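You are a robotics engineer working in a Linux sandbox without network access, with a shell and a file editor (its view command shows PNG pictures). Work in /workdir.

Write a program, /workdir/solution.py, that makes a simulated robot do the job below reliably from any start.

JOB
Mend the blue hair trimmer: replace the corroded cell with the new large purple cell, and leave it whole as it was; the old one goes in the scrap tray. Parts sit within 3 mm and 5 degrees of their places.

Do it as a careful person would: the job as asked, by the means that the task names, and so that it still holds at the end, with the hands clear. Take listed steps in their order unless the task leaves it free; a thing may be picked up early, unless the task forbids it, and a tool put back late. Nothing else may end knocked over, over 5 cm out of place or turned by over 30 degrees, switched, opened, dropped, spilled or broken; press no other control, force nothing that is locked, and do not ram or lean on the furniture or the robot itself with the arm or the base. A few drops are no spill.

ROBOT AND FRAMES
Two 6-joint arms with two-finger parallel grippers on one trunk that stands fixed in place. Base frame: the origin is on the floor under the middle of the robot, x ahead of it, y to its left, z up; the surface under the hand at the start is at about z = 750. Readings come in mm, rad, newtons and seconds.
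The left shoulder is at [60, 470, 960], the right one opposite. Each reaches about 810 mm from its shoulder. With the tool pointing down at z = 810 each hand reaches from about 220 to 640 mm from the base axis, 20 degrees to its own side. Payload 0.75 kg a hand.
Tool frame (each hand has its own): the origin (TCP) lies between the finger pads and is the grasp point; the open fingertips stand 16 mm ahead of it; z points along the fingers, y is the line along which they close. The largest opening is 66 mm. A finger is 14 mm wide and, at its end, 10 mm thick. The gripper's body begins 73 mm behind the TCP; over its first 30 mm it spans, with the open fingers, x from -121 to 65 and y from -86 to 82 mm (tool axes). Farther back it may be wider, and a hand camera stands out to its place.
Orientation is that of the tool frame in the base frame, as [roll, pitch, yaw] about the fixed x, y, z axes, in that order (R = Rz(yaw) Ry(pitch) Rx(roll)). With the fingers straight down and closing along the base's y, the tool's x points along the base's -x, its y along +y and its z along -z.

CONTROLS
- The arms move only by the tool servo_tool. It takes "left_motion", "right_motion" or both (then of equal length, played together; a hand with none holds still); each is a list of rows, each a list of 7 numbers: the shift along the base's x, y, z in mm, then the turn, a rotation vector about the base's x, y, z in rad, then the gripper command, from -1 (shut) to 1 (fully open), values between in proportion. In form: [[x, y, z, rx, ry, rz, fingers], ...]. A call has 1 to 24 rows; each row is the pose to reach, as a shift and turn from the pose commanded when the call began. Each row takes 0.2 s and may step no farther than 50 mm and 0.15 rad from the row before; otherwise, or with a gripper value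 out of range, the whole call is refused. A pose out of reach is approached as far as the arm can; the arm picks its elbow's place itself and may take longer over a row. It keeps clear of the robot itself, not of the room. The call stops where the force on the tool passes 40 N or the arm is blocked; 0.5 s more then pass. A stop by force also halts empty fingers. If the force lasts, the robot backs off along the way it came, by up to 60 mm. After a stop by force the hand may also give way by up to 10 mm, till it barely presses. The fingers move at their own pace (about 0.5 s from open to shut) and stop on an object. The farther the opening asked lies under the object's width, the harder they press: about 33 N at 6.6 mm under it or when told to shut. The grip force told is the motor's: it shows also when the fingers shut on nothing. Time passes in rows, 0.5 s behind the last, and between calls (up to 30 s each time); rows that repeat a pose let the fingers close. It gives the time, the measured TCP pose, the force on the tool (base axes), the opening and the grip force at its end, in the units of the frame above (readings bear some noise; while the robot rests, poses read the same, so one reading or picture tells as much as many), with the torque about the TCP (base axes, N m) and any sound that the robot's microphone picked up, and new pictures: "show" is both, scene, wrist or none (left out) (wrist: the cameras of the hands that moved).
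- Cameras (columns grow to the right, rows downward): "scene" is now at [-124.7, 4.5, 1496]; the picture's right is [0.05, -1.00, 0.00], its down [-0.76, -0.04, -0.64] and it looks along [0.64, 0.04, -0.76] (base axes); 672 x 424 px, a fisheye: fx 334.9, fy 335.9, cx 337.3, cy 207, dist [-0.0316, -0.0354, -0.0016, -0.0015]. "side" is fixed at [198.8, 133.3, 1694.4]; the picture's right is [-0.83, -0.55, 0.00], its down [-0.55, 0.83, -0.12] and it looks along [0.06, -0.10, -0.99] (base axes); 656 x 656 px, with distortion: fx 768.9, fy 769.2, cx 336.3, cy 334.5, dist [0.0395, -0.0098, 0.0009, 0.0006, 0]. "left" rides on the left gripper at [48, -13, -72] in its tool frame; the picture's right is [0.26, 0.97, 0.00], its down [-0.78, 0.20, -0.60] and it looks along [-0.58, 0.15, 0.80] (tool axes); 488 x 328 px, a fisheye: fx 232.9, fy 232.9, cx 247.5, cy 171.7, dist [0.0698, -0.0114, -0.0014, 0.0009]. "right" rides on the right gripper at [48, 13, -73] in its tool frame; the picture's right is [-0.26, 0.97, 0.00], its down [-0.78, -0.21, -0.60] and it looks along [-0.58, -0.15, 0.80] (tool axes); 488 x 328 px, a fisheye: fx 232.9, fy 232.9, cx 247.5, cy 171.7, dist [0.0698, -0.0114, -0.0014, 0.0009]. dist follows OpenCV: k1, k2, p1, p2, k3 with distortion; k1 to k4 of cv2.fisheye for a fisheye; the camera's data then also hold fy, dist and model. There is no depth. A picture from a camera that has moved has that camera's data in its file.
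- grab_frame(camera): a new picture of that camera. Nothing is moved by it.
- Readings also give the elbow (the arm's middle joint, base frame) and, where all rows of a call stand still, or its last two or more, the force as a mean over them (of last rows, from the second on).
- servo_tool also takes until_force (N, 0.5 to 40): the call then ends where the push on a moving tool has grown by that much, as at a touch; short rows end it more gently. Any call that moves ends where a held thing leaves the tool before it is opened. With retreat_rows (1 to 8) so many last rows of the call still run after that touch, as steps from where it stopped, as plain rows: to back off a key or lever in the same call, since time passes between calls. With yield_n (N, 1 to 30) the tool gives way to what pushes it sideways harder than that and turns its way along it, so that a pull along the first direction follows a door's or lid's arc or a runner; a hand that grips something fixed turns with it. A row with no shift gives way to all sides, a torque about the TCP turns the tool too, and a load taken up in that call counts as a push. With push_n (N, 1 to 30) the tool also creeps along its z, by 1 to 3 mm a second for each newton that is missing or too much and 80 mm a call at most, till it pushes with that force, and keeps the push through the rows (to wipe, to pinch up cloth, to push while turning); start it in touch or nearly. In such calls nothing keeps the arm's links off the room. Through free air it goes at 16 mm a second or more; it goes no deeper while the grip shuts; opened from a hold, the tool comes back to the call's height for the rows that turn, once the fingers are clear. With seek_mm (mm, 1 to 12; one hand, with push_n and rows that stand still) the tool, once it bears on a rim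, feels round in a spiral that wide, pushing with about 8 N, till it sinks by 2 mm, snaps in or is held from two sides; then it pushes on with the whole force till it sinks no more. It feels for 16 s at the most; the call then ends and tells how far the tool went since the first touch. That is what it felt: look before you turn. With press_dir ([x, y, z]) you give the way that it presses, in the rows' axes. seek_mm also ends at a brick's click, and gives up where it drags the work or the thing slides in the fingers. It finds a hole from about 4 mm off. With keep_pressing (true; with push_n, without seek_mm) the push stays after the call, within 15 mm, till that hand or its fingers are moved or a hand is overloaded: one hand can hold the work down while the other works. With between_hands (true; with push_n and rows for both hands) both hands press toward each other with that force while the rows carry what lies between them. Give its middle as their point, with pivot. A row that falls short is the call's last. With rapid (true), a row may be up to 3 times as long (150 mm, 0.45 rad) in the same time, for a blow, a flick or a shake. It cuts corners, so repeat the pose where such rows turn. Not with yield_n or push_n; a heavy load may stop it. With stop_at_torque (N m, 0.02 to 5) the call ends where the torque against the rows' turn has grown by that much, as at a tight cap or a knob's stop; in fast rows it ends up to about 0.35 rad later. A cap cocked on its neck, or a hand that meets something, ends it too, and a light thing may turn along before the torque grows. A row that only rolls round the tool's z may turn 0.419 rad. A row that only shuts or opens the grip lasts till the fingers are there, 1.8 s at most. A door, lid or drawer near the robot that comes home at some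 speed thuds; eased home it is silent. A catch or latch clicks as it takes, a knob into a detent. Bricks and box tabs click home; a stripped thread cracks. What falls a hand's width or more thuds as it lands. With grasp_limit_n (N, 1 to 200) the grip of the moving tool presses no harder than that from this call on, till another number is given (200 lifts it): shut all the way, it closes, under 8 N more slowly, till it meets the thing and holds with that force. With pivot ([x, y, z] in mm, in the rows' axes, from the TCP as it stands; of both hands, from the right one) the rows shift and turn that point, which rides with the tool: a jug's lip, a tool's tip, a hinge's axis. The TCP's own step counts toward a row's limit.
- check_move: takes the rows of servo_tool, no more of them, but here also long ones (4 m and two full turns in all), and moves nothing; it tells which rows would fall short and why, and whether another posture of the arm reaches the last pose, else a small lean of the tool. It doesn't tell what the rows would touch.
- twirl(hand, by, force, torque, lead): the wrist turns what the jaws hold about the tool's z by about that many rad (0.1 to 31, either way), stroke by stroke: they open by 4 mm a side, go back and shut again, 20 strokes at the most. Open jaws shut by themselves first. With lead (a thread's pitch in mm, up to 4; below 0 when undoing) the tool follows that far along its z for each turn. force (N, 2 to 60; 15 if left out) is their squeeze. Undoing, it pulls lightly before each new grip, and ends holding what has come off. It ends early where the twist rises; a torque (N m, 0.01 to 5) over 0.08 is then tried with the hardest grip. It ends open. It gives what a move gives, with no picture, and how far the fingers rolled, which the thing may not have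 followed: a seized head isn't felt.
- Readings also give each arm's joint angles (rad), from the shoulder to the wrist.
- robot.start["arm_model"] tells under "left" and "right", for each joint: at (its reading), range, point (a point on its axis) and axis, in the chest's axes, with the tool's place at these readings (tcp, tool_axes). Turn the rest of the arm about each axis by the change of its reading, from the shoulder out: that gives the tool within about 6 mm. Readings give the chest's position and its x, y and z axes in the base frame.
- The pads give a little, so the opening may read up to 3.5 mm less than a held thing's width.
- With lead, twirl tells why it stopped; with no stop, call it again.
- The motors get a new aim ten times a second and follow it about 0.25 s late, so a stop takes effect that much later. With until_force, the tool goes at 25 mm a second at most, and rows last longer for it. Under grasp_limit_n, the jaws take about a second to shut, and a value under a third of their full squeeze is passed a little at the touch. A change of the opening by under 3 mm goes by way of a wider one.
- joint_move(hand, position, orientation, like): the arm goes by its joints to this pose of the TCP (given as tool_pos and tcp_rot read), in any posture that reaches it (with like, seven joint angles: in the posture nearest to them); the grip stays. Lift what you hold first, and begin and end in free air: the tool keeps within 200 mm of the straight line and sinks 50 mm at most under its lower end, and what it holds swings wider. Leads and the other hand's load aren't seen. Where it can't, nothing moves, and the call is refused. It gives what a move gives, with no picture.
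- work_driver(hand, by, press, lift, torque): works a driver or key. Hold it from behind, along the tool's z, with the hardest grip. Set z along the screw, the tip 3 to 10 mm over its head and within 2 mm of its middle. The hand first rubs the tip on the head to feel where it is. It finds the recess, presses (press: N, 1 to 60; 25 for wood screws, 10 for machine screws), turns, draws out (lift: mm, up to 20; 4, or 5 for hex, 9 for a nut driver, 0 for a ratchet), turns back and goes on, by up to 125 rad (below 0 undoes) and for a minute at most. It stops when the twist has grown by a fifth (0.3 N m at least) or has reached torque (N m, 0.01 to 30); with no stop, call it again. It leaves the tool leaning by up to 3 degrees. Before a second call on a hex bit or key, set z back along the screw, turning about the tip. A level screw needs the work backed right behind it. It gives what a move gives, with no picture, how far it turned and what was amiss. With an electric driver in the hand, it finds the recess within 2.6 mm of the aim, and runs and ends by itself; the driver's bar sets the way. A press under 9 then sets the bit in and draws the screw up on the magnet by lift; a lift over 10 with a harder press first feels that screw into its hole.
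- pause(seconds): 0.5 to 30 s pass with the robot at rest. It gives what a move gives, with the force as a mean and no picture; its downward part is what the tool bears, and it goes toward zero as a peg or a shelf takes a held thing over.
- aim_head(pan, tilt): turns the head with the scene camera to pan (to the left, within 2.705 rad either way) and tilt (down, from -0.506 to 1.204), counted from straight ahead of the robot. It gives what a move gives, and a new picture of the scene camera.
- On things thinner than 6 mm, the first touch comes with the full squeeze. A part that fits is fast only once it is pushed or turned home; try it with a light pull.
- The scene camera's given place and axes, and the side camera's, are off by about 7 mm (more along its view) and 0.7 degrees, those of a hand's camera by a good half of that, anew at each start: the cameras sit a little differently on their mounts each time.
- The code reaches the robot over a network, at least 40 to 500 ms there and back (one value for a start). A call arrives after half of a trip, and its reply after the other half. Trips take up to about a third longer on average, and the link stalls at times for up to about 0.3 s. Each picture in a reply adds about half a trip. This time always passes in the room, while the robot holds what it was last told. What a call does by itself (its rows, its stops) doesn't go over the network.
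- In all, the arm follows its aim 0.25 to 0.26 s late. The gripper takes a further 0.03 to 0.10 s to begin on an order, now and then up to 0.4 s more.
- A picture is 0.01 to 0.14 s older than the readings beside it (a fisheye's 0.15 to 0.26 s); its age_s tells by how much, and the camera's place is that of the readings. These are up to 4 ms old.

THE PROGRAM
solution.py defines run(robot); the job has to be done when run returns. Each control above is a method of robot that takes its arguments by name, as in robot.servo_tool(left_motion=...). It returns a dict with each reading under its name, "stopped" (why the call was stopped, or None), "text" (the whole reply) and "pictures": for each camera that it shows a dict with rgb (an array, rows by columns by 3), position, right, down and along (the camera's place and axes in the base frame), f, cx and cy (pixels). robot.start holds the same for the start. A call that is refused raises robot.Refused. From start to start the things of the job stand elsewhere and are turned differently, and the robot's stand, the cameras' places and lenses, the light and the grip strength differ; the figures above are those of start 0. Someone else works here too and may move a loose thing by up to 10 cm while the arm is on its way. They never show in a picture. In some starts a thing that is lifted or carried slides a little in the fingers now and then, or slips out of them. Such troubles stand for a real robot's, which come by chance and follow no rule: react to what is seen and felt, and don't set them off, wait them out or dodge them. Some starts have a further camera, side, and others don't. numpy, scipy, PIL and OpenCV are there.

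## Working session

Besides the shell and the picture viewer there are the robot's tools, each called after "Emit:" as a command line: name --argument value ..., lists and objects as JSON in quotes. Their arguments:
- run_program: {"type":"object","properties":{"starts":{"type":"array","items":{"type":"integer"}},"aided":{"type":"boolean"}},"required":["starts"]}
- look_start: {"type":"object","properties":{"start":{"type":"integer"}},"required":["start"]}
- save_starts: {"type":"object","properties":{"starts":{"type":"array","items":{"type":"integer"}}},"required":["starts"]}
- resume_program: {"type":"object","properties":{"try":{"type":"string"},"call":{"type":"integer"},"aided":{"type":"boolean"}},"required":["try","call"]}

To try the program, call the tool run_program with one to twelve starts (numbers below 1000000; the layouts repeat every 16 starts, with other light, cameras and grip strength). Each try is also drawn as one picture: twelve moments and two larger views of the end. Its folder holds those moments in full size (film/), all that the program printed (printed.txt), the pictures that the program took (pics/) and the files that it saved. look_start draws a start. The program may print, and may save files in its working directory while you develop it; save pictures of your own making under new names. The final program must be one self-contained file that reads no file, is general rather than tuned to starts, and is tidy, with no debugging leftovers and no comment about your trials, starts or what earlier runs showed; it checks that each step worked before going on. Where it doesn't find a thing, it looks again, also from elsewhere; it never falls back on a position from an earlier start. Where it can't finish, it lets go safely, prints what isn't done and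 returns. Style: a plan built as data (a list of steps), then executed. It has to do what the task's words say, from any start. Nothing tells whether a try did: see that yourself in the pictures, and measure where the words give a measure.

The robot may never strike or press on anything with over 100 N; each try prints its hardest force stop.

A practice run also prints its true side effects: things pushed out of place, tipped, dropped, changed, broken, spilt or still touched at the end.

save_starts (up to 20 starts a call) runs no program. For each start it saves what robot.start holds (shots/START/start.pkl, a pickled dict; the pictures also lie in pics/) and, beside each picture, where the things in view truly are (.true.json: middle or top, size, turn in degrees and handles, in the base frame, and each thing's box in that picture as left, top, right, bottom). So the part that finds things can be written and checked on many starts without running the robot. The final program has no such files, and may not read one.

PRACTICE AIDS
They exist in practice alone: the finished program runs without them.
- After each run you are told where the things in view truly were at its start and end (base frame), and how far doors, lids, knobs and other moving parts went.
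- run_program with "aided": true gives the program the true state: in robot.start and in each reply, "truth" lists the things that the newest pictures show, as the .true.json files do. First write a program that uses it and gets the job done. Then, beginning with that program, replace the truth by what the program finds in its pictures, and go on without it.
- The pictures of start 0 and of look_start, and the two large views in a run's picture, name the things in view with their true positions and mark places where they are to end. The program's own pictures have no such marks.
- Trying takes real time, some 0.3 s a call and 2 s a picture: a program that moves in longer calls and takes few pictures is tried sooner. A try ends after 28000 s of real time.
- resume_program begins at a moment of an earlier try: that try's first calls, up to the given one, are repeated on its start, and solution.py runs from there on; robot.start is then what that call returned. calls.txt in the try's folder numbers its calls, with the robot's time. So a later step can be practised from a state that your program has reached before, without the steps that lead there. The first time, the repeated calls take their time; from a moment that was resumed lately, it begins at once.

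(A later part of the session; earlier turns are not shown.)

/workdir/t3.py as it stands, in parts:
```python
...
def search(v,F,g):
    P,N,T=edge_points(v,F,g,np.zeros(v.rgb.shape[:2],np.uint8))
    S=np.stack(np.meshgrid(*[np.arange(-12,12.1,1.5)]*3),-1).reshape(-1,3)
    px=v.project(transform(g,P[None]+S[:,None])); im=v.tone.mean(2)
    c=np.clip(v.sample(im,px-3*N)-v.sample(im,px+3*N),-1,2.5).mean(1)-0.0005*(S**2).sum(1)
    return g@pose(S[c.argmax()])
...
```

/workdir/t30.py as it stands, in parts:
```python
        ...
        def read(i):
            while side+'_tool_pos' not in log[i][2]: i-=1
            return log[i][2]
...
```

Emit:
run_program --starts '[50,57,58,59]' --aided true

```text
start 50: the program ran to its end; ended at 1160 s after 686 calls; force stops 0; side effects: none; picture: runs/040_start50/film.png
truly, at the start (base frame, mm): large trimmer shell middle [459.0, 29.0, 764.0], turned -10.0 degrees; large purple cell middle [370.0, 303.0, 759.0], turned -55.0 degrees; blue trimmer cover middle [476.0, 26.0, 769.0], turned -10.0 degrees; scrap tray top [430.0, -185.0, 754.0], turned -90.0 degrees; scrap tray middle [430.0, -185.0, 762.0], turned -90.0 degrees; new parts tray middle [425.0, 220.0, 756.0], turned -90.0 degrees; battery cell middle [655.0, -80.0, 759.0], turned 180.0 degrees; battery cell middle [655.0, -38.0, 759.0], turned 180.0 degrees; spare cell tray middle [655.0, -40.0, 754.0], turned 90.0 degrees; battery cell middle [655.0, 4.0, 759.0], turned 180.0 degrees; flux brush middle [618.0, -253.0, 754.0], turned -92.0 degrees; brass wool pot middle [684.0, -168.0, 766.0], turned 90.0 degrees
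truly, at the end (base frame, mm): large trimmer shell middle [382.0, -32.0, 764.0], turned -116.0 degrees; large purple cell middle [370.0, 303.0, 759.0], turned -55.0 degrees; blue trimmer cover middle [379.0, -50.0, 769.0], turned -115.0 degrees; scrap tray top [430.0, -185.0, 754.0], turned -90.0 degrees; scrap tray middle [430.0, -185.0, 762.0], turned -90.0 degrees; new parts tray middle [425.0, 220.0, 756.0], turned -90.0 degrees; battery cell middle [655.0, -38.0, 759.0], turned 180.0 degrees; battery cell middle [655.0, -80.0, 759.0], turned 180.0 degrees; spare cell tray middle [655.0, -40.0, 754.0], turned 90.0 degrees; battery cell middle [655.0, 4.0, 759.0], turned 180.0 degrees; flux brush middle [618.0, -253.0, 754.0], turned -92.0 degrees; brass wool pot middle [684.0, -168.0, 766.0], turned 90.0 degrees; flux tin lid middle [684.0, -248.0, 768.0], turned 90.0 degrees; flux tin middle [684.0, -248.0, 761.0], turned 90.0 degrees; charger button middle [708.0, 120.0, 775.0], slid to -0.0 (shut 0.0, open 1.0); cell charger middle [720.0, 90.0, 768.0], turned -90.0 degrees
truly, parts that move: contact cleaner nozzle slides from 0 (shut) to 3 (open) mm: -0 at the start, -0 to -0 on the way, -0 at the end; charger button slides from 0 (shut) to 1 (open) mm: -0 at the start, -0 to -0 on the way, -0 at the end; cell charger spring contact slides from -1 (shut) to 2 (open) mm: -0.6 at the start, -0.6 to -0.6 on the way, -0.6 at the end; soldering iron button slides from 0 (shut) to 1 (open) mm: -0 at the start, -0 to -0 on the way, -0 at the end
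Trouble: the trimmer lies elsewhere
Trouble: the cover doesn't come off
Trouble: the trimmer lies elsewhere
Done fit r cam 15 dy -3.0 n 2 -> hand
Done fit r cam 21 dy 3.7 n 3 -> hand
Done fit r cam 14 dy -3.7 n 2 -> hand
Done fit r cam 14 dy 3.0 n 4 -> NO
END calls 686 t 1159.5 real 1883 cpu 110

start 57: the program ran to its end; ended at 756 s after 430 calls; force stops 0; side effects: tr body is still touched; picture: runs/040_start57/film.png
truly, at the start (base frame, mm): large trimmer shell middle [387.0, -55.0, 764.0], turned -168.0 degrees; large purple cell middle [318.0, 45.0, 759.0], turned 77.0 degrees; blue trimmer cover middle [370.0, -59.0, 769.0], turned -168.0 degrees; scrap tray top [380.0, -235.0, 754.0], turned -90.0 degrees; scrap tray middle [380.0, -235.0, 762.0], turned -90.0 degrees; new parts tray middle [375.0, 170.0, 756.0], turned -90.0 degrees; flux brush middle [568.0, -303.0, 754.0], turned -92.0 degrees; battery cell middle [605.0, -130.0, 759.0], turned -180.0 degrees; brass wool pot middle [634.0, -218.0, 766.0], turned 90.0 degrees; flux tin lid middle [634.0, -298.0, 768.0], turned 90.0 degrees; flux tin middle [634.0, -298.0, 761.0], turned 90.0 degrees; battery cell middle [605.0, -88.0, 759.0], turned -180.0 degrees; spare cell tray middle [605.0, -90.0, 754.0], turned 90.0 degrees; battery cell middle [605.0, -46.0, 759.0], turned -180.0 degrees; cell charger plug middle [625.0, 277.0, 806.0], turned 0.0 degrees; stubby screwdriver middle [568.0, -460.0, 766.0], turned 95.0 degrees
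truly, at the end (base frame, mm): large trimmer shell middle [365.0, -43.0, 764.0], turned -99.0 degrees; large trimmer motor middle [370.0, -12.0, 763.0], turned -99.0 degrees; large purple cell middle [318.0, 45.0, 759.0], turned 77.0 degrees; blue trimmer cover middle [354.0, -67.0, 768.0], turned -97.0 degrees; scrap tray top [380.0, -235.0, 754.0], turned -90.0 degrees; new parts tray middle [375.0, 170.0, 756.0], turned -90.0 degrees; battery cell middle [605.0, -46.0, 759.0], turned -180.0 degrees; battery cell middle [605.0, -88.0, 759.0], turned -180.0 degrees; spare cell tray middle [605.0, -90.0, 754.0], turned 90.0 degrees; scrap tray middle [380.0, -235.0, 762.0], turned -90.0 degrees; battery cell middle [605.0, -130.0, 759.0], turned -180.0 degrees; cell charger middle [670.0, 40.0, 768.0], turned -90.0 degrees; cell charger cord middle [634.0, 185.0, 757.0]; cell charger plug middle [625.0, 277.0, 806.0], turned 0.0 degrees; brass wool pot middle [634.0, -218.0, 766.0], turned 90.0 degrees; cell tester middle [725.0, -85.0, 764.0], turned -90.0 degrees
truly, parts that move: contact cleaner nozzle slides from 0 (shut) to 3 (open) mm: -0 at the start, -0 to -0 on the way, -0 at the end; charger button slides from 0 (shut) to 1 (open) mm: -0 at the start, -0 to -0 on the way, -0 at the end; cell charger spring contact slides from -1 (shut) to 2 (open) mm: -0.6 at the start, -0.6 to -0.6 on the way, -0.6 at the end
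Done fit r cam 11 dy -3.7 n 4 -> NO
Trouble: the trimmer lies elsewhere
Trouble: the fingers didn't close on the trimmer x6
Trouble: the trimmer isn't where it was
Trouble: the fingers didn't close on the trimmer
END calls 430 t 755.7 real 1188 cpu 152

start 58: the program ran to its end; ended at 1031 s after 600 calls; force stops 0; side effects: none; picture: runs/040_start58/film.png
truly, at the start (base frame, mm): large trimmer shell middle [396.0, -44.0, 764.0], turned -129.0 degrees; large purple cell middle [278.0, 6.0, 759.0], turned -82.0 degrees; blue trimmer cover middle [385.0, -58.0, 769.0], turned -129.0 degrees; scrap tray top [330.0, -235.0, 754.0], turned -90.0 degrees; scrap tray middle [330.0, -235.0, 762.0], turned -90.0 degrees; flux brush middle [518.0, -303.0, 754.0], turned -92.0 degrees; flux tin lid middle [584.0, -298.0, 768.0], turned 90.0 degrees; new parts tray middle [325.0, 170.0, 756.0], turned -90.0 degrees; flux tin middle [584.0, -298.0, 761.0], turned 90.0 degrees; brass wool pot middle [584.0, -218.0, 766.0], turned 90.0 degrees; computer mouse middle [585.0, -400.0, 772.0], turned 174.0 degrees; battery cell middle [555.0, -130.0, 759.0], turned 180.0 degrees; stubby screwdriver middle [518.0, -460.0, 766.0], turned 95.0 degrees; contact cleaner nozzle middle [584.0, -566.0, 964.0], slid to -0.0 (shut 0.0, open 3.0); cordless soldering iron middle [654.0, -250.0, 784.0], turned 90.0 degrees; battery cell middle [555.0, -88.0, 759.0], turned 180.0 degrees
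truly, at the end (base frame, mm): large trimmer shell middle [338.0, -15.0, 764.0], turned -105.0 degrees; large purple cell middle [278.0, 6.0, 759.0], turned -82.0 degrees; blue trimmer cover middle [329.0, -30.0, 769.0], turned -106.0 degrees; scrap tray top [330.0, -235.0, 754.0], turned -90.0 degrees; new parts tray middle [325.0, 170.0, 756.0], turned -90.0 degrees; scrap tray middle [330.0, -235.0, 762.0], turned -90.0 degrees; battery cell middle [555.0, -46.0, 759.0], turned 180.0 degrees; battery cell middle [555.0, -88.0, 759.0], turned 180.0 degrees; spare cell tray middle [555.0, -90.0, 754.0], turned 90.0 degrees; battery cell middle [555.0, -130.0, 759.0], turned 180.0 degrees; charger button middle [608.0, 70.0, 775.0], slid to -0.0 (shut 0.0, open 1.0); cell charger middle [620.0, 40.0, 768.0], turned -90.0 degrees; cell charger spring contact middle [637.0, 62.0, 780.0], slid to -0.6 (shut -1.0, open 2.0); brass wool pot middle [584.0, -218.0, 766.0], turned 90.0 degrees; cell charger cord middle [584.0, 185.0, 757.0]; stubby screwdriver middle [518.0, -460.0, 766.0], turned 95.0 degrees
truly, parts that move: contact cleaner nozzle slides from 0 (shut) to 3 (open) mm: -0 at the start, -0 to -0 on the way, -0 at the end; charger button slides from 0 (shut) to 1 (open) mm: -0 at the start, -0 to -0 on the way, -0 at the end; cell charger spring contact slides from -1 (shut) to 2 (open) mm: -0.6 at the start, -0.6 to -0.6 on the way, -0.6 at the end; cell tester spring contact slides from -1 (shut) to 2 (open) mm: -0.6 at the start, -0.6 to -0.6 on the way, -0.6 at the end; soldering iron button slides from 0 (shut) to 1 (open) mm: -0 at the start, -0 to -0 on the way, -0 at the end
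Trouble: stopped in row 11 (right hand): the held thing left the tool; the commanded pose is now the measured 
Done fit r cam 17 dy -3.0 n 1 -> hand
Done fit r cam 21 dy 3.0 n 3 -> hand
Done fit r cam 18 dy 3.7 n 4 -> NO
Done fit r cam 16 dy -3.7 n 4 -> NO
END calls 600 t 1030.0 real 1734 cpu 139

start 59: the program ran to its end; ended at 909 s after 510 calls; force stops 0; side effects: none; picture: runs/040_start59/film.png
truly, at the start (base frame, mm): large trimmer shell middle [487.0, 88.0, 764.0], turned -133.0 degrees; large purple cell middle [556.0, 223.0, 759.0], turned 82.0 degrees; blue trimmer cover middle [476.0, 75.0, 769.0], turned -133.0 degrees; scrap tray top [430.0, -85.0, 754.0], turned -90.0 degrees; new parts tray middle [425.0, 320.0, 756.0], turned -90.0 degrees; scrap tray middle [430.0, -85.0, 762.0], turned -90.0 degrees; flux brush middle [618.0, -153.0, 754.0], turned -92.0 degrees; battery cell middle [655.0, 104.0, 759.0], turned -180.0 degrees; cell charger plug middle [675.0, 427.0, 806.0], turned 0.0 degrees; charger button middle [708.0, 220.0, 775.0], slid to -0.0 (shut 0.0, open 1.0); battery cell middle [655.0, 62.0, 759.0], turned -180.0 degrees; cell charger cord middle [684.0, 335.0, 757.0]; flux tin lid middle [684.0, -148.0, 768.0], turned 90.0 degrees; battery cell middle [655.0, 20.0, 759.0], turned -180.0 degrees; spare cell tray middle [655.0, 60.0, 754.0], turned 90.0 degrees; brass wool pot middle [684.0, -68.0, 766.0], turned 90.0 degrees
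truly, at the end (base frame, mm): large trimmer shell middle [354.0, 62.0, 764.0], turned -96.0 degrees; large purple cell middle [556.0, 223.0, 759.0], turned 82.0 degrees; blue trimmer cover middle [348.0, 43.0, 769.0], turned -95.0 degrees; scrap tray top [430.0, -85.0, 754.0], turned -90.0 degrees; new parts tray middle [425.0, 320.0, 756.0], turned -90.0 degrees; stubby screwdriver middle [618.0, -310.0, 766.0], turned 95.0 degrees; contact cleaner nozzle middle [684.0, -416.0, 964.0], slid to -0.0 (shut 0.0, open 3.0); scrap tray middle [430.0, -85.0, 762.0], turned -90.0 degrees; contact cleaner can middle [684.0, -408.0, 853.0], turned 90.0 degrees; stiff cleaning brush middle [622.0, -582.0, 754.0], turned 93.0 degrees; cell charger plug middle [675.0, 427.0, 806.0], turned 0.0 degrees; clear tape roll middle [682.0, -348.0, 762.0], turned 90.0 degrees
truly, parts that move: charger button slides from 0 (shut) to 1 (open) mm: -0 at the start, -0 to -0 on the way, -0 at the end; contact cleaner nozzle slides from 0 (shut) to 3 (open) mm: -0 at the start, -0 to -0 on the way, -0 at the end; soldering iron button slides from 0 (shut) to 1 (open) mm: -0 at the start, -0 to -0 on the way, -0 at the end; combination pliers handle turns from 0 (shut) to 28 (open) degrees: 0 at the start, 0 to 0 on the way, 0 at the end; cell charger spring contact slides from -1 (shut) to 2 (open) mm: -0.6 at the start, -0.6 to -0.6 on the way, -0.6 at the end
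Done fit r cam 11 dy 3.7 n 1 -> hand
Trouble: drill the trimmer isn't where it was
Done fit r cam 10 dy -3.7 n 4 -> NO
Trouble: drill the trimmer isn't where it was
END calls 510 t 909.2 real 1519 cpu 117
```

```bash
cd /workdir && for s in 57 59; do echo == $s; sed -n '/^TRY/,$p' runs/040_start$s/out.txt | grep -vE "lower (12|9|6|3) " | cut -c1-170 | head -90; done
```

```text
== 57
TRY -3.7
[94] plan r wide cost 0.0 at [12.  0. 16.] axis [-2.5  0.  -9.7] roll 0 open 66.0 goal [387.2 -37.8] -111
[97] see r cover 1.00/125 at [ 505.2 -133.8  737.7] -80.4 d=[-1.6 -3.8 -2.6] [0.8 0.6 0.1] err=[-5.1 -2.2 -9.6] [-3.6 -5.1  3.8]
[99] see r cover 1.00/171 at [ 509.3 -136.6  740.1] -81.5 d=[ 1.7 -0.1 -0.2] [ 0.8 -0.  -0.6] err=[-2.  -2.8 -7.1] [-3.9 -5.3  3.3]
[105] see r cover 1.00/197 at [ 509.6 -135.4  740.7] -81.4 d=[0.6 0.5 0.4] [ 1.1 -0.  -0.6] err=[-1.9 -1.1 -6.9] [-4.  -5.1  3.8]
[110] at grasp r t=153.5 e=[-0.2  0.   0.1] [-0.1  0.  -0.1] F=[ 0.3  2.4 -1.1] w=66.0 m=0.29
[111] gripped r t=154.9 e=[-0.3  0.3  0.6] [-0.1  0.  -0.1] F=[-1.   2.4 -0.4] w=44.3 m=0.29
[113] held r cover 1.00/171 d=[0.1 0.5 0.4] [ 0.9  0.1 -0.4] w=44.3
[116] see r loaded 0.73/188 at [381.8 -35.2 748. ] -110.7 d=[-0.5 -6.  -2. ] [ 0.5 -0.1  0.1] err=[-2.2 -0.7 -7.2] [-4.1 -5.   4. ]
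[118] see r loaded 0.80/180 at [385.6 -42.8 750.6] -110.6 d=[5.5 2.3 0.6] [-0.3 -0.2  0.2] err=[ 1.4 -2.5 -5.5] [-4.  -4.9  4. ]
[120] held r cover 1.00/173 d=[ 0.  -0.1 -0.2] [-0.  -0.1  0. ] w=44.3
[129] lower 0 r t=181.8 e=[-1.5  1.   2.7] [ 0.1  0.3 -0.1] F=[ 5.  -1.7  5.1] w=44.3 m=0.31
[130] press r t=183.2 e=[0. 0. 0.] [0. 0. 0.] F=[ 1.3 -1.3  7.9] w=44.3 m=0.30
[131] press r t=184.7 e=[0. 0. 0.] [0. 0. 0.] F=[-1.8  0.1 14.6] w=44.3 m=0.30
[132] press r t=186.1 e=[0. 0. 0.] [0. 0. 0.] F=[-2.8 -1.  19.9] w=44.3 m=0.29
[136] see r loaded 0.78/181 at [383.9 -36.6 749.2] -109.6 d=[ 0.1  2.2 -0.8] [0.1 0.3 0.6] err=[ 1.1 -0.8 -5.8] [-3.8 -4.9  4.6]
[138] see r loaded 0.79/178 at [382.8 -40.7 750.3] -109.4 d=[4.2 2.6 0.3] [-0.5 -0.4  0.6] err=[-0.7 -0.1 -5.2] [-3.9 -4.6  4.4]
[140] held r cover 0.99/171 d=[ 0.6 -0.2 -0.5] [-0.4 -1.7  0.1] w=44.3
[149] lower 0 r t=211.4 e=[-0.6 -0.1  0.8] [-0.1  0.2  0.1] F=[-1.5  1.   4.2] w=44.3 m=0.34
[150] press r t=212.8 e=[0. 0. 0.] [0. 0. 0.] F=[ 1.7 -1.6  8.5] w=44.3 m=0.34
[151] press r t=214.2 e=[0. 0. 0.] [0. 0. 0.] F=[-0.1  0.5 11.4] w=44.3 m=0.33
[152] press r t=215.7 e=[0. 0. 0.] [0. 0. 0.] F=[-3.5  0.8 18. ] w=44.3 m=0.32
[156] see r loaded 0.78/176 at [380.1 -38.4 750.5] -109.3 d=[2.9 3.  0.5] [0.3 0.3 0.4] err=[-1.1  1.7 -5.4] [-3.7 -4.6  4.6]
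[158] see r loaded 0.79/174 at [378.3 -41.1 749.3] -109.4 d=[ 6.   2.2 -0.7] [-0.6 -0.3  0.5] err=[-3.1  4.9 -5.7] [-3.8 -4.6  4. ]
[160] held r cover 1.00/173 d=[0.  0.1 0.3] [ 0.  -0.4 -0.1] w=44.3
[168] lower 0 r t=239.5 e=[ 1.1 -0.1  0.2] [-0.  -0.3 -0.2] F=[ 0.6 -0.5  4.7] w=44.3 m=0.35
[169] press r t=241.0 e=[0. 0. 0.] [0. 0. 0.] F=[-1.2  0.8 12.5] w=44.3 m=0.36
[170] press r t=242.4 e=[0. 0. 0.] [0. 0. 0.] F=[-1.6 -0.6 15.5] w=44.3 m=0.35
[171] press r t=243.8 e=[0. 0. 0.] [0. 0. 0.] F=[-3.5  1.5 19.9] w=44.3 m=0.34
[175] see r loaded 0.79/171 at [374.9 -41.3 749.6] -108.3 d=[ 7.3  2.7 -0.4] [-0.4 -0.3  1.3] err=[-3.1  7.5 -5.7] [-3.6 -4.7  4.2]
[177] see r loaded 0.75/203 at [374.5 -34.9 750. ] -108.4 d=[-5.8 -2.2  0. ] [-0.3 -0.3 -0.1] err=[-3.3  7.5 -5.5] [-3.6 -4.7  4.2]
[179] held r cover 1.00/173 d=[ 0.3 -0.3 -0.3] [-0.5 -0.8  0. ] w=44.3
[188] lower 0 r t=267.5 e=[-0.   0.1  0.3] [-0.1  0.2 -0.4] F=[ 1.  -1.4  5.4] w=44.3 m=0.36
[189] press r t=268.9 e=[0. 0. 0.] [0. 0. 0.] F=[-2.   1.  10.8] w=44.3 m=0.35
[190] press r t=270.3 e=[0. 0. 0.] [0. 0. 0.] F=[-0.7 -0.  13.8] w=44.3 m=0.35
[191] press r t=271.7 e=[0. 0. 0.] [0. 0. 0.] F=[-2.7 -0.8 19.8] w=44.3 m=0.35
[196] see r closed 0.85/117 at [369.9 -38.  753.6] -107.1 d=[-1.3 -1.8  3.6] [ 0.1 -1.4  0.9] err=[-3.   5.1 -5.6] [-3.6 -4.8  4.6]
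[199] see r closed 0.83/95 at [368.6 -37.6 752.9] -107.0 d=[-0.9 -1.8  2.9] [ 0.2 -0.7  0.3] err=[-2.4  4.5 -8.6] [-3.4 -4.6  4.5]
[202] see r closed 0.86/81 at [371.2 -41.7 748.8] -107.4 d=[ 2.2  2.  -1.2] [ 1.2 -1.2 -0. ] err=[ -1.5   4.  -10.3] [-3.6 -4.8  4.3]
[208] press r t=293.3 e=[0. 0. 0.] [0. 0. 0.] F=[-2.3 -0.  12. ] w=0.0 m=0.39
[209] press r t=294.7 e=[0. 0. 0.] [0. 0. 0.] F=[-0.4 -1.8 15. ] w=0.0 m=0.38
[210] press r t=296.1 e=[0. 0. 0.] [0. 0. 0.] F=[-1.6 -1.2 20.6] w=0.0 m=0.38
[211] press r t=297.5 e=[0. 0. 0.] [0. 0. 0.] F=[-3.2 -2.4 24.3] w=0.0 m=0.38
[216] see r closed 0.88/84 at [370.9 -42.2 741.3] -104.7 d=[ 2.5  1.7 -8.7] [0.4 0.3 2.8] err=[-2.6  5.6 -9. ] [-3.7 -4.9  4.3]
Done fit r cam 11 dy -3.7 n 4 -> NO
STEP take_cover_off log 216 t 303.0
[221] see l closed 0.70/54 at [370.2 -39.4 745.2] -105.7 d=[-2.  -1.1 -4.8] [ 0.3  1.  -0.8] err=[-0.7 -9.3 -2.9] [ 3.4 -3.3 -6.5]
[223] see l closed 0.71/90 at [376.1 -40.6 762.5] -105.9 d=[-1.6  5.2 12.5] [ 0.3  2.5 -0.7] err=[-0.7 -9.9 -0.7] [ 3.  -3.2 -6.4]
[227] see l closed 0.67/93 at [376.  -41.3 748.3] -105.7 d=[-0.7  1.4 -1.7] [1.2 2.  0.2] err=[ -1.7  -9.6 -15.2] [ 1.8 -2.8 -6.4]
[231] at grasp l t=331.1 e=[-1.  -0.6  0.3] [0.  0.4 0.2] F=[-2.3 -4.6 -3.5] w=66.1 m=0.43
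[232] gripped l t=332.5 e=[-1.3 -0.7  0.7] [-0.2  0.4  0.2] F=[-2.2 -4.5  0.2] w=40.7 m=0.44
[235] see r closed 0.69/102 at [366.9 -43.5 738.7] -105.0 d=[  3.7  -6.8 -11.3] [0.9 1.9 0.9] err=[-3.   6.8 -0.5] [-3.7 -4.8  3.8]
[237] see r closed 0.72/137 at [369.8 -51.5 757.1] -105.9 d=[7.  3.4 7.1] [ 2.3  3.4 -1. ] err=[-0.3  7.9 11. ] [-4.5 -4.2  3.7]
[241] see r closed 0.72/147 at [381.3 -36.  761.6] -105.8 d=[-18.4   8.4  11.6] [-0.5  1.2  0.2] err=[ 0.3 10.2  3. ] [-7.  -2.1  3.9]
Trouble: the trimmer lies elsewhere
[255] see l closed 0.71/62 at [368.6 -32.  749.3] -105.4 d=[ -4.8 -11.6  -0.7] [0.5 1.2 0.3] err=[ -2.1  -9.3 -15.7] [ 0.6 -2.2 -6.5]
[257] see l closed 0.68/89 at [376.8 -34.3 756.7] -105.4 d=[-1.8  4.4  6.7] [ 0.8  4.6 -0.4] err=[  0.5 -11.2 -16.1] [ 0.3 -2.5 -6.2]
[262] see l closed 0.64/87 at [375.4 -36.2 745.7] -104.9 d=[-0.7  0.5 -4.3] [0.3 1.5 0.4] err=[ -0.3 -10.7 -27.4] [-2.5 -1.2 -6.1]
[264] at grasp l t=399.0 e=[ 0.2 -0.6 -0.7] [ 0.1 -0.1 -0. ] F=[3.  4.9 1.3] w=65.8 m=0.46
[265] gripped l t=400.4 e=[-0.6 -2.4  1.9] [-0.1 -0.   0.1] F=[0.1 0.  2.4] w=0.0 m=0.47
Trouble: the fingers didn't close on the trimmer
[274] see r closed 0.65/111 at [364.  -39.4 759.3] -104.5 d=[ 5.3 -9.6  9.3] [3.1 4.9 0.6] err=[-9.  11.3 -8.4] [-8.  -1.8  4.7]
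[278] see l closed 0.67/53 at [366.  -39.2 754.8] -106.6 d=[-4.8  2.1  4.8] [ 0.4  1.  -2.1] err=[ -2.7 -11.8 -25.3] [-3.3 -1.1 -6.4]
[280] see l closed 0.69/87 at [368.6 -42.4 749.8] -104.8 d=[-0.   4.2 -0.2] [0.3 1.7 1.3] err=[ -4.3 -13.  -28.1] [-3.  -0.8 -5.7]
[285] see l closed 0.63/88 at [369.7 -40.5 744. ] -103.3 d=[-2.7  1.6 -6. ] [0.8 1.6 0.2] err=[ -7.2 -11.9 -29. ] [-3.9 -1.5 -4.2]
[287] at grasp l t=448.6 e=[-0.6 -0.5  0.6] [-0.  -0.2 -0. ] F=[2.  3.6 0.3] w=65.6 m=0.46
[288] gripped l t=450.2 e=[-1.7 -1.7  2.5] [-0.2  0.2 -0.1] F=[ 0.2 -1.7  3.1] w=0.0 m=0.46
Trouble: the fingers didn't close on the trimmer
[297] see r closed 0.62/103 at [365.3 -45.  749.5] -102.0 d=[ 4.2 -2.7 -0.5] [-0.7 -0.   1.3] err=[ -1.7  13.9 -18.3] [-11.3   0.3   5.8]
[301] see l closed 0.66/48 at [362.7 -46.9 760.2] -102.4 d=[ 2.7 -3.  10.2] [ 0.1  0.4 -0.2] err=[-11.8 -15.3 -24.8] [-5.1 -1.1 -3.1]
[303] see l closed 0.67/82 at [365.2 -48.7 747.2] -100.9 d=[ 2.1  2.1 -2.8] [0.9 1.4 1.4] err=[-11.2 -14.9 -33.4] [-4.2 -1.2 -2.9]
[310] see l closed 0.60/75 at [362.4 -50.7 737.2] -102.4 d=[  3.3  -2.4 -12.8] [ 1.2  2.7 -2.2] err=[-11.9 -12.9 -32.4] [-5.3 -0.9 -1.8]
[312] at grasp l t=502.2 e=[-0.8 -0.3 -0.2] [-0.1 -0.1  0.2] F=[2.2 4.4 0.7] w=65.6 m=0.44
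[313] gripped l t=503.8 e=[-2.8 -1.8  3.4] [-0.5  0.4 -0.1] F=[0.2 1.3 2.7] w=0.0 m=0.44
Trouble: the fingers didn't close on the trimmer
[322] see r closed 0.67/105 at [367.8 -49.6 747. ] -104.1 d=[-2.8  4.5 -3. ] [ 0.1 -0.7 -2. ] err=[ -0.8  14.  -17.9] [-11.4   0.2   6.5]
[326] see l closed 0.64/49 at [369.5 -49.5 761.2] -105.9 d=[-0.3  1.3 11.2] [-0.4  1.4 -2.3] err=[ -3.9 -10.5 -23.4] [-7.4  0.1 -2.9]
[328] see l closed 0.67/83 at [371.7 -54.1 749.7] -103.8 d=[ 3.3  3.5 -0.3] [-0.9 -2.5  2. ] err=[ -4.1 -10.3 -34.7] [-7.1  0.3 -2.8]
[334] see l closed 0.63/87 at [373.7 -47.1 744.7] -103.2 d=[-3.7  0.6 -5.3] [ 0.1 -1.1  0.5] err=[ -5.6  -7.9 -32.3] [-6.6 -1.4 -2.2]
[339] at grasp l t=558.1 e=[ 0.9  0.7 -0.8] [-0.3 -0.   0.2] F=[-4.  -5.8 -2.3] w=66.1 m=0.43
[340] gripped l t=559.8 e=[0.5 1.1 2.4] [-0.3  0.  -0.2] F=[-0.6 -1.6 -1.6] w=0.1 m=0.43
Trouble: the fingers didn't close on the trimmer
[349] see r closed 0.64/106 at [368.  -49.4 751.7] -102.2 d=[ 3.2 -4.8  1.7] [-0.7  0.7  1.1] err=[ -0.6  13.8 -16.2] [-11.2  -0.3   7.3]
[353] see l closed 0.70/51 at [362.3 -53.9 747.9] -102.3 d=[ 5.5 -5.1 -2.1] [ 0.4 -0.7 -0. ] err=[-11.9 -10.7 -26. ] [-5.8 -1.3 -1.4]
[355] see l closed 0.62/83 at [369.4 -47.5 749.1] -101.6 d=[-2.3  0.1 -0.9] [0.7 3.6 0.1] err=[-10.7  -8.1 -23.9] [-5.1 -3.8 -0.9]
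[362] see l closed 0.65/86 at [366.7 -51.4 744. ] -102.7 d=[ 2.1 -1.9 -6. ] [ 1.6  3.1 -1.1] err=[-10.4  -8.2 -25.3] [-6.  -3.4 -0.9]
[367] at grasp l t=615.1 e=[ 0.5  0.2 -0.2] [-0.  -0.1 -0. ] F=[-1.2 -0.2 -2.9] w=66.2 m=0.39
[368] gripped l t=616.9 e=[-0.8 -2.2  6.2] [-0.5  0.4  0.1] F=[-0.9 -2.9 -1. ] w=0.1 m=0.40
Trouble: the fingers didn't close on the trimmer
[377] see r closed 0.67/107 at [366.8 -50.6 749.7] -101.7 d=[-1.4 -0.4 -0.3] [-0.3 -1.4  0.6] err=[ -0.4  14.  -17.2] [-11.5  -0.8   7.8]
== 59
TRY 3.7
[85] plan r wide cost 1.6 at [12.  0. 16.] axis [-4.3  0.  -9. ] roll 0 open 66.0 goal [389.2  81.3] -106
[88] see r cover 1.00/127 at [ 553.9 -176.   742.1] -106.0 d=[-0.9  1.8  1.8] [ 1.   0.8 -0.2] err=[-3.4 -6.6 -4.3] [-3.1 -3.3  5.7]
[90] see r cover 0.96/174 at [ 551.2 -177.8  740.6] -105.6 d=[ 1.4 -0.3  0.3] [ 1.4  0.3 -0.2] err=[-4.2 -6.8 -5. ] [-3.3 -3.2  6.2]
[93] see r cover 0.98/202 at [ 551.8 -177.6  741. ] -105.7 d=[0.9 0.4 0.7] [ 1.3  0.  -0.2] err=[-3.4 -5.7 -5.1] [-3.3 -2.8  6.3]
[99] at grasp r t=168.5 e=[-0.1 -0.8 -1.7] [-0.2 -0.  -0.2] F=[-4.3  4.4 -1.1] w=66.0 m=0.38
[100] gripped r t=170.2 e=[ 0.6 -0.2 -1.7] [-0.1 -0.1 -0. ] F=[-1.7  1.5  0.4] w=44.4 m=0.38
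[102] held r cover 1.00/172 d=[-3.6  0.4 -1.2] [ 0.4  0.5 -0.3] w=44.6
[105] see r loaded 0.61/138 at [383.5  80.5 749.6] -106.6 d=[ 2.4 -5.2 -0.4] [ 0.6  0.5 -0.6] err=[-3.4 -4.9 -5.6] [-3.3 -2.6  6.4]
[107] held r cover 1.00/173 d=[ 0.1 -0.2 -0.4] [-0.4 -0.3  0.1] w=44.6
[114] lower 0 r t=195.7 e=[-1.5 -0.5 -0.3] [-0.1  0.1  0.1] F=[ 3.8 -0.8  2.5] w=44.6 m=0.20
[115] !! t=197.5 ['heard: snap']
[115] press r t=197.5 e=[0. 0. 0.] [0. 0. 0.] F=[-0.5 -0.3  6.5] w=44.6 m=0.20
[116] press r t=199.2 e=[0. 0. 0.] [0. 0. 0.] F=[-3.3  0.7 12.7] w=44.6 m=0.19
[121] see r closed 1.00/133 at [386.8  81.4 747.4] -105.8 d=[-0.5 -3.7 -2.6] [-0.1 -0.8  0.5] err=[-0.2 -4.2 -5.2] [-3.5 -2.6  6.5]
Done fit r cam 11 dy 3.7 n 1 -> hand
STEP take_cover_off log 121 t 206.2
[126] see l closed 0.90/76 at [383.7  85.8 749.1] -106.8 d=[-3.4 -5.8 -0.9] [-0.2 -1.4 -0.8] err=[ 1.5 -7.7  2.4] [ 2.6  0.2 -1.6]
[128] see l closed 0.84/107 at [387.   80.2 751.7] -105.9 d=[2.1 0.2 1.7] [ 0.3 -0.8  0.3] err=[  3.5 -11.4   3.7] [ 2.6 -0.  -1. ]
[133] see l closed 0.88/120 at [387.1  81.4 750.9] -106.0 d=[ 0.9 -0.   0.9] [-0.1 -0.   0.2] err=[ 4.1 -9.9  3. ] [ 2.6 -0.1 -1. ]
[136] at grasp l t=235.1 e=[-0.8 -0.7  0.2] [0.  0.1 0.2] F=[-0.1 -4.4 -2.1] w=66.0 m=0.50
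[137] gripped l t=236.7 e=[-0.7 -0.7  0.2] [-0.2 -0.1  0.2] F=[-0.1 -3.4  0.5] w=41.8 m=0.49
[140] see r closed 0.98/140 at [384.4  85.6 748.8] -107.4 d=[-2.5 -3.8 -1.2] [-0.5 -0.9 -1.3] err=[-0.5 -3.8 -3.4] [-3.3 -3.   6.2]
[142] see r closed 0.97/192 at [385.5  84.8 750.1] -106.8 d=[ 0.  -0.1  0.1] [-0.6 -0.5  0.2] err=[ 0.2 -5.1 -2.7] [-3.  -3.3  6.5]
[150] see r closed 0.99/196 at [386.2  84.6 750.6] -107.2 d=[0.1 0.6 0.6] [-0.6 -0.1 -0.2] err=[ 0.1 -5.2 -2.7] [-2.8 -3.5  6.4]
[154] at grasp r t=264.8 e=[0.8 0.1 0.3] [ 0.1 -0.2  0.2] F=[-8.8  2.5 -2.6] w=66.0 m=0.11
[155] gripped r t=266.5 e=[ 0.7 -0.4  0.6] [0.2 0.1 0.1] F=[-4.4  0.6 -0.3] w=45.2 m=0.11
[156] pull 5 r t=267.8 e=[0.  0.  0.1] [-0.1 -0.1 -0.1] F=[-10.4   3.1  -1.5] w=45.2 m=0.10
[157] pull 10 r t=269.3 e=[ 2.  -1.   0.3] [-0.2 -0.5 -0.1] F=[-12.9   2.    0. ] w=45.2 m=0.10
[158] !! t=270.9 ['heard: pop']
[158] pull 16 r t=270.9 e=[ 1.8  2.1 10.5] [ 0.1 -0.5 -0. ] F=[-1.3 -0.7 -2.3] w=45.2 m=0.10
[159] pull 24 r t=272.4 e=[ 1.   2.1 21.2] [ 0.4 -0.1 -0.3] F=[-3.1  1.  -2.3] w=45.2 m=0.08
[160] pull 45.0 r t=274.1 e=[ 0.7  0.4 40. ] [-0.3 -0.3 -0.3] F=[-0.2  0.7 -3.1] w=45.2 m=0.08
[168] held r cover 0.98/171 d=[-0.7 -0.1 -1.2] [ 0.   0.3 -0.4] w=45.2
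[168] plan r wide cost 6.4 at [-24.5  -0.1  20.9] axis [-4.8 -0.  -8.8] roll 0.0 open 66.0 goal [ 545.6 -193.3] -107
[170] held r cover 0.98/171 d=[-1.8 -0.1 -1.5] [-0.3  3.9  0.1] w=44.8
[171] lower 14 r t=296.8 e=[ 1.3  2.9 11.9] [ 0.3 -0.1 -0. ] F=[ 3.3 -2.7  0.3] w=44.8 m=0.38
[172] lower 7 r t=298.2 e=[1.5 0.6 4.9] [-0.  -0.1 -0.1] F=[-0.3 -0.2  1.7] w=44.8 m=0.37
[174] lower -1 r t=300.7 e=[-0.5  2.3  2. ] [ 0.1  0.8 -0.1] F=[-0.3  1.3  8.2] w=44.8 m=0.36
[175] lower -5 r t=302.1 e=[-0.9  2.6  1.8] [ 0.4  0.7 -0.1] F=[ 3.4 -1.8 10.9] w=44.8 m=0.36
[180] see r cover 1.00/145 at [ 551.6 -189.9  741.2] -106.8 d=[-5.   4.7  0.9] [0.8 1.  0.7] err=[-0.5 -4.9 -3.2] [-2.9 -3.8  6.5]
TRY 3.0
[180] plan r wide cost 3.2 at [12.  0. 16.] axis [-4.3  0.  -9. ] roll 0 open 66.0 goal [385.7  84.8] -107
[183] see r cover 1.00/127 at [ 550.5 -192.6  741.8] -107.3 d=[0.  2.1 1.5] [ 1.   0.3 -0.2] err=[-2.5 -5.9 -3.8] [-3.4 -3.2  6.3]
[185] see r cover 0.95/174 at [ 548.1 -193.8  740.8] -107.0 d=[1.8 0.2 0.5] [ 1.6  0.  -0.3] err=[-3.3 -5.5 -4.6] [-3.5 -3.1  6.8]
[189] see r cover 0.99/204 at [ 548.5 -192.9  740.9] -107.0 d=[0.7 0.5 0.6] [ 1.5  0.  -0.3] err=[-2.8 -4.  -4.9] [-3.5 -2.8  6.9]
[193] at grasp r t=327.8 e=[-0.7 -0.4 -0.1] [-0.1  0.3  0.2] F=[-0.   0.8  2.2] w=65.8 m=0.42
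[194] gripped r t=329.5 e=[-0.2 -0.3 -0.5] [-0.1  0.1  0. ] F=[ 0.7 -2.3  3.6] w=44.4 m=0.42
[196] held r cover 1.00/177 d=[0.5 0.7 0.6] [ 1.4 -0.  -0.3] w=44.4
[199] see r loaded 0.59/131 at [377.3  85.2 750. ] -106.2 d=[ 2.1 -8.2  0. ] [-3.6 -1.3  0.8] err=[-2.9 -3.3 -5.3] [-3.4 -2.6  7. ]
Trouble: drill the trimmer isn't where it was
[201] plan r wide cost 5.3 at [11.6 -0.3 15.4] axis [-4.4 -0.2 -9. ] roll 0 open 66.0 goal [ 544.8 -212.5] -107
[203] held r cover 1.00/175 d=[-2.6 -0.3 -2.4] [-0.7  0.3  0.1] w=44.1
[204] lower 14 r t=354.1 e=[ 0.8 -1.4 11.5] [-0.4 -0.  -0. ] F=[ 0.  -0.7  0.9] w=44.1 m=0.47
[205] lower 7 r t=355.4 e=[-0.5  1.2  6.6] [-0.   0.1  0.2] F=[ 1.4 -2.3  0.4] w=44.1 m=0.46
[207] lower -1 r t=358.1 e=[-0.5  0.6  0.4] [0.2 0.3 0.1] F=[ 3.6 -3.   3.6] w=44.1 m=0.45
[208] lower -5 r t=359.5 e=[-1.6  2.1  0.3] [ 0.6  0.5 -0.1] F=[ 4.  -2.9  8.5] w=44.1 m=0.45
[213] see r cover 0.98/131 at [ 548.4 -208.4  739.8] -106.5 d=[-5.   2.3 -0.5] [0.9 0.3 0.5] err=[-2.9 -3.3 -5.3] [-3.4 -2.6  7. ]
STEP take_cover_off log 216 t 375.9
TRY -3.7
[218] see l loaded 0.82/295 at [379.6  81.4 750.2] -110.6 d=[ 5.1 -4.8  0.2] [ 1.4  1.7 -3.6] err=[  4.3 -10.1   2.3] [ 2.6  0.  -0.8]
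[218] plan r wide cost 4.7 at [36.  0. 16.] axis [-4.3  0.  -9. ] roll 0 open 66.0 goal [384.5  83.9] -108
[222] see r cover 1.00/111 at [ 547.3 -211.6  740.9] -106.8 d=[0.6 1.3 0.6] [ 0.6  0.1 -0.1] err=[-4.5 -5.4 -4.6] [-3.5 -2.3  6.8]
[224] see r cover 1.00/157 at [ 545.9 -212.4  740.2] -106.6 d=[ 1.7  0.2 -0.1] [ 1.2  0.  -0.2] err=[-4.7 -4.8 -4.8] [-3.6 -2.2  7.1]
[229] see r cover 0.95/177 at [ 546.8 -211.6  740.8] -106.6 d=[0.4 1.  0.5] [ 0.9 -0.3 -0.1] err=[-4.3 -3.4 -4.7] [-3.6 -1.9  7.1]
[231] at grasp r t=407.4 e=[0.6 0.3 0.1] [-0.1 -0.  -0. ] F=[ 0.1 -0.2 -3.6] w=65.8 m=0.43
[232] gripped r t=409.1 e=[0.7 0.5 0.9] [-0.1 -0.  -0.1] F=[-0.9  1.2  0.2] w=43.8 m=0.43
[234] held r cover 1.00/157 d=[-1.   0.6  0.2] [1.2 0.  0.1] w=43.8
[237] see r loaded 0.63/146 at [377.5  83.8 751.5] -107.5 d=[ 2.2 -6.6  1.5] [ 1.2 -0.2  0.1] err=[-4.9 -2.8 -5.1] [-3.5 -2.   7.2]
[239] held r cover 0.95/146 d=[ 0.2 -0.5 -3.9] [-0.6 -4.4  0.2] w=43.8
[249] lower 0 r t=437.6 e=[ 1.3 -0.  -1.7] [-0.3 -0.3 -0.1] F=[-0.9  0.3  2.7] w=43.8 m=0.14
[250] press r t=439.4 e=[0. 0. 0.] [0. 0. 0.] F=[-0.9  1.   9.3] w=43.8 m=0.14
[251] press r t=441.1 e=[0. 0. 0.] [0. 0. 0.] F=[-5.3  1.3 12.9] w=43.8 m=0.14
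[252] press r t=442.8 e=[0. 0. 0.] [0. 0. 0.] F=[-2.8  0.1 17.8] w=43.8 m=0.15
[256] see r loaded 0.73/153 at [377.8  73.9 754.1] -105.6 d=[10.9  2.8  4.1] [-0.3 -2.1  2.1] err=[-0.5 -3.  -6. ] [-3.5 -2.2  7. ]
[258] held r cover 1.00/155 d=[-0.4  0.3  1. ] [-0.   1.1 -0.3] w=43.8
[267] lower 0 r t=468.1 e=[ 1.   1.2 -1.3] [-0.1 -0.2 -0.5] F=[-0.6  0.2  2.2] w=43.8 m=0.19
[268] press r t=469.8 e=[0. 0. 0.] [0. 0. 0.] F=[-2.4  0.6  8. ] w=43.8 m=0.19
[269] press r t=471.5 e=[0. 0. 0.] [0. 0. 0.] F=[-3.8  1.1 13.4] w=43.8 m=0.19
[270] press r t=473.2 e=[0. 0. 0.] [0. 0. 0.] F=[-3.7  1.7 18.9] w=43.8 m=0.20
[274] see r loaded 0.73/155 at [370.   66.6 749.9] -105.3 d=[10.3 -0.6 -0.1] [-0.9 -0.9  0.8] err=[-1.6 -2.9 -9.9] [-2.7 -2.5  6.8]
[276] see r loaded 0.81/170 at [369.7  66.5 742.4] -105.6 d=[ 0.5 -0.3 -7.6] [ 0.   0.3 -0. ] err=[-1.7 -2.9 -9.8] [-2.5 -2.7  6.7]
[278] held r cover 1.00/153 d=[-0.6 -0.3 -1.2] [-0.8 -2.3  0. ] w=43.7
[286] lower 0 r t=502.5 e=[ 0.7  1.3 -0.7] [-0.1  0.  -0.6] F=[0.2 0.8 0.4] w=43.7 m=0.09
[287] press r t=504.2 e=[0. 0. 0.] [0. 0. 0.] F=[-2.1  0.4  7.3] w=43.7 m=0.10
[288] press r t=505.9 e=[0. 0. 0.] [0. 0. 0.] F=[-4.1  0.5 12.8] w=43.7 m=0.10
[289] press r t=507.6 e=[0. 0. 0.] [0. 0. 0.] F=[-2.8  0.7 18.6] w=43.7 m=0.11
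[293] see r loaded 0.75/152 at [362.9  58.8 746.3] -103.1 d=[ 9.7 -1.3 -3.7] [-0.1 -0.4  2.4] err=[-1.8 -2.6 -7.5] [-2.7 -3.4  6.8]
[295] see r loaded 0.75/154 at [363.7  59.6 750. ] -103.0 d=[-1.3  1.6  0. ] [0.8 0.8 0.2] err=[-2.3 -2.6 -6.2] [-2.7 -3.7  6.8]
[297] held r cover 0.97/148 d=[-0.7  0.1  1.4] [ 0.   1.9 -0.1] w=43.7
```

```bash
cd /workdir && cat > t42.py <<'EOF'
import glob,re,collections
C=collections.Counter()
for f in sorted(glob.glob('runs/0[234]*/out.txt')):
    L=open(f).read().split('\n')
    for i,l in enumerate(L):
        if 'heard' in l and 'snap' in l:
            nx=L[i+1]; w=re.search(r'w=([\d.]+)',nx)
            w=float(w.group(1)) if w else -1
            k='tips' if 0<=w<3 else 'cell' if 10<w<20 else 'cover' if w>35 else '?'
            C[k,nx.split()[1]]+=1
            if k in('tips','?'): print(f[5:18],nx[:90],'|',[x[:50] for x in L[max(i-40,0):i] if 'TRY' in x or 'STEP' in x][-1:])
        if re.search(r'\] pull 5 ',l):
            seg=L[i-1:i+9]; pop=any('pop' in x for x in seg); w=float(re.search(r'w=([\d.]+)',l).group(1))
            C['pull','cover' if w>30 else 'cell',pop]+=1
            if not pop: print('NOPOP',f[5:18],l[:40],[x[:60] for x in seg if 'Trouble' in x or 'heard' in x],[x[:50] for x in L[max(i-60,0):i] if 'Done fit' in x or 'STEP' in x][-2:])
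print(C)
EOF
python t42.py
```

```text
021_start13/o CHECKPOINT b log 56 t 212.8 | []
023_start13/o [43] see r closed 0.99/175 at [392.1 -18.4 749.8] -86.3 d=[-0.5  0.6 -0.2] [-1.2 -0.1  0.  | []
029_start13/o [28] z l t=363.3 e=[-0.4  1.2  1.7] [0.  0.1 0. ] F=[6.1 3.9 3.5] w=0.0 m=0.22 | []
NOPOP 030_start1/ou [119] pull 5 r t=181.2 e=[1.7 1.7 0.7] [ [] ['STEP survey log 0 t 0.0', 'STEP take_cover_off log 6 t 11.6']
030_start1/ou [306] press 4 l t=512.9 e=[0. 0. 0.] [0. 0. 0.] F=[ 1.2  2.7 16.3] w=0.0 m=0.22 | ['STEP put_cover_on log 245 t 406.0']
030_start12/o [272] press 4 l t=405.3 e=[0. 0. 0.] [0. 0. 0.] F=[-1.5 -1.3 15.2] w=0.0 m=0.50 | ['STEP put_cover_on log 203 t 299.9']
NOPOP 030_start15/o [68] pull 5 r t=96.6 e=[ 0.  -0.3  0.1]  ["Trouble: the cover doesn't come off"] ['STEP survey log 0 t 0.0', 'STEP take_cover_off log 6 t 10.6']
NOPOP 030_start8/ou [127] pull 5 r t=224.8 e=[ 0.6 -0.8  0.3 ['Trouble: stopped in row 11 (right hand): the held thing left'] ['STEP survey log 0 t 0.0', 'STEP take_cover_off log 7 t 16.0']
NOPOP 034_start10/o [71] pull 5 r t=104.7 e=[ 0.3 -0.3  0.2] [] ['STEP survey log 0 t 0.0', 'STEP take_cover_off log 6 t 11.1']
035_start55/o [244] press l t=392.2 e=[0. 0. 0.] [0. 0. 0.] F=[ 0.3  1.3 14.8] w=0.0 m=0.50 | ['STEP put_cover_on log 191 t 305.9']
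NOPOP 035_start58/o [323] pull 5 r t=555.0 e=[0.3 0.1 3.4] [ ["Trouble: the cover doesn't snap in"] ['STEP put_cover_on log 188 t 318.8']
NOPOP 039_start49/o [69] pull 5 r t=80.8 e=[ 1.1 -0.3  0.3]  [] ['STEP survey log 0 t 0.0', 'STEP take_cover_off log 6 t 10.1']
NOPOP 039_start49/o [197] pull 5 r t=256.5 e=[ 0.9 -0.1  0.2 [] ['Done fit l cam 14 dy 2.25 n 1 -> NO', 'STEP take_cover_off log 157 t 196.7']
NOPOP 039_start49/o [326] pull 5 r t=431.1 e=[ 2.2 -0.4  0.4 [] ['Done fit l cam 14 dy 1.5 n 1 -> NO', 'STEP take_cover_off log 292 t 378.9']
039_start51/o [138] press r t=186.2 e=[0. 0. 0.] [0. 0. 0.] F=[-1.8  0.9 15. ] w=0.2 m=0.54 | ['TRY 3.0']
NOPOP 039_start51/o [381] pull 5 r t=518.9 e=[-0.6  0.7  5.3 [] ['Done fit r cam 12 dy -1.5 n 1 -> NO', 'STEP take_cover_off log 349 t 466.1']
NOPOP 039_start52/o [240] pull 5 r t=343.2 e=[0.3 0.2 3.1] [ [] ['Done fit r cam -10 dy 3.0 n 1 -> NO', 'STEP take_cover_off log 208 t 299.5']
039_start52/o [322] press l t=458.1 e=[0. 0. 0.] [0. 0. 0.] F=[ 1.5  1.8 14.4] w=0.0 m=0.45 | ['TRY 1.5']
NOPOP 039_start52/o [472] pull 5 r t=681.8 e=[-0.  -0.2  3.4 [] ['Done fit r cam -9 dy -3.0 n 1 -> NO', 'STEP take_cover_off log 443 t 630.4']
NOPOP 039_start55/o [195] pull 5 r t=290.4 e=[ 1.3 -0.4  0.4 [] ['Done fit r cam 18 dy 3.0 n 1 -> NO', 'STEP take_cover_off log 163 t 241.3']
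NOPOP 039_start55/o [295] pull 5 r t=434.5 e=[-0.   0.1  2.  [] ['Done fit l cam 12 dy -1.5 n 1 -> hand', 'STEP take_cover_off log 263 t 389.5']
NOPOP 039_start55/o [447] pull 5 r t=688.2 e=[-0.1 -0.   4.1 [] ['Done fit r cam 17 dy -2.25 n 1 -> NO', 'STEP take_cover_off log 416 t 629.0']
039_start55/o [529] press l t=813.4 e=[0. 0. 0.] [0. 0. 0.] F=[-0.4  0.2 16. ] w=0.0 m=0.28 | ['TRY 1.5']
NOPOP 039_start57/o [184] pull 5 r t=255.0 e=[ 1.  -1.   2.6 [] ['Done fit r cam 11 dy -3.0 n 1 -> NO', 'STEP take_cover_off log 149 t 203.3']
NOPOP 039_start58/o [221] pull 5 r t=376.8 e=[ 2.4 -0.1  1.6 [] ['Done fit r cam 17 dy -2.25 n 1 -> NO', 'STEP take_cover_off log 184 t 312.7']
NOPOP 039_start58/o [438] pull 5 r t=725.5 e=[ 2.  -0.3  1.3 [] ['Done fit r cam 18 dy 3.0 n 1 -> NO', 'STEP take_cover_off log 399 t 660.3']
NOPOP 039_start58/o [599] pull 5 r t=1010.6 e=[ 1.7 -0.1  1. [] ['Done fit r cam 16 dy -1.5 n 1 -> NO', 'STEP take_cover_off log 521 t 856.0']
039_start59/o [247] press l t=416.8 e=[0. 0. 0.] [0. 0. 0.] F=[-0.1  0.9 16.5] w=0.0 m=0.27 | ['TRY 1.5']
039_start59/o [606] press l t=1050.4 e=[0. 0. 0.] [0. 0. 0.] F=[ 0.7  1.5 24.8] w=0.1 m=0.31 | ['TRY -3.0']
NOPOP 040_start50/o [73] pull 5 r t=153.4 e=[ 0.6 -0.8 -0.2] ["Trouble: the cover doesn't come off"] ['STEP survey log 0 t 0.0', 'STEP take_cover_off log 6 t 12.9']
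NOPOP 040_start50/o [425] pull 5 r t=740.2 e=[-0.2  0.2  3.4 [] ['Done fit r cam 21 dy 3.7 n 3 -> hand', 'STEP take_cover_off log 390 t 680.2']
NOPOP 040_start58/o [465] pull 5 r t=802.7 e=[-0.1 -0.   4.7 [] ['Done fit r cam 18 dy 3.7 n 4 -> NO', 'STEP take_cover_off log 434 t 744.3']
NOPOP 040_start59/o [369] pull 5 r t=663.6 e=[0.8 0.  2.3] [ [] ['Done fit r cam 10 dy -3.7 n 4 -> NO', 'STEP take_cover_off log 336 t 595.7']
Counter({('pull', 'cover', True): 70, ('cover', 'press'): 32, ('pull', 'cell', True): 29, ('cell', 'press'): 24, ('pull', 'cover', False): 22, ('cover', 'lower'): 11, ('tips', 'press'): 8, ('cell', 'lower'): 4, ('cover', 'gripped'): 2, ('?', 'b'): 1, ('?', 'see'): 1, ('tips', 'z'): 1})
```

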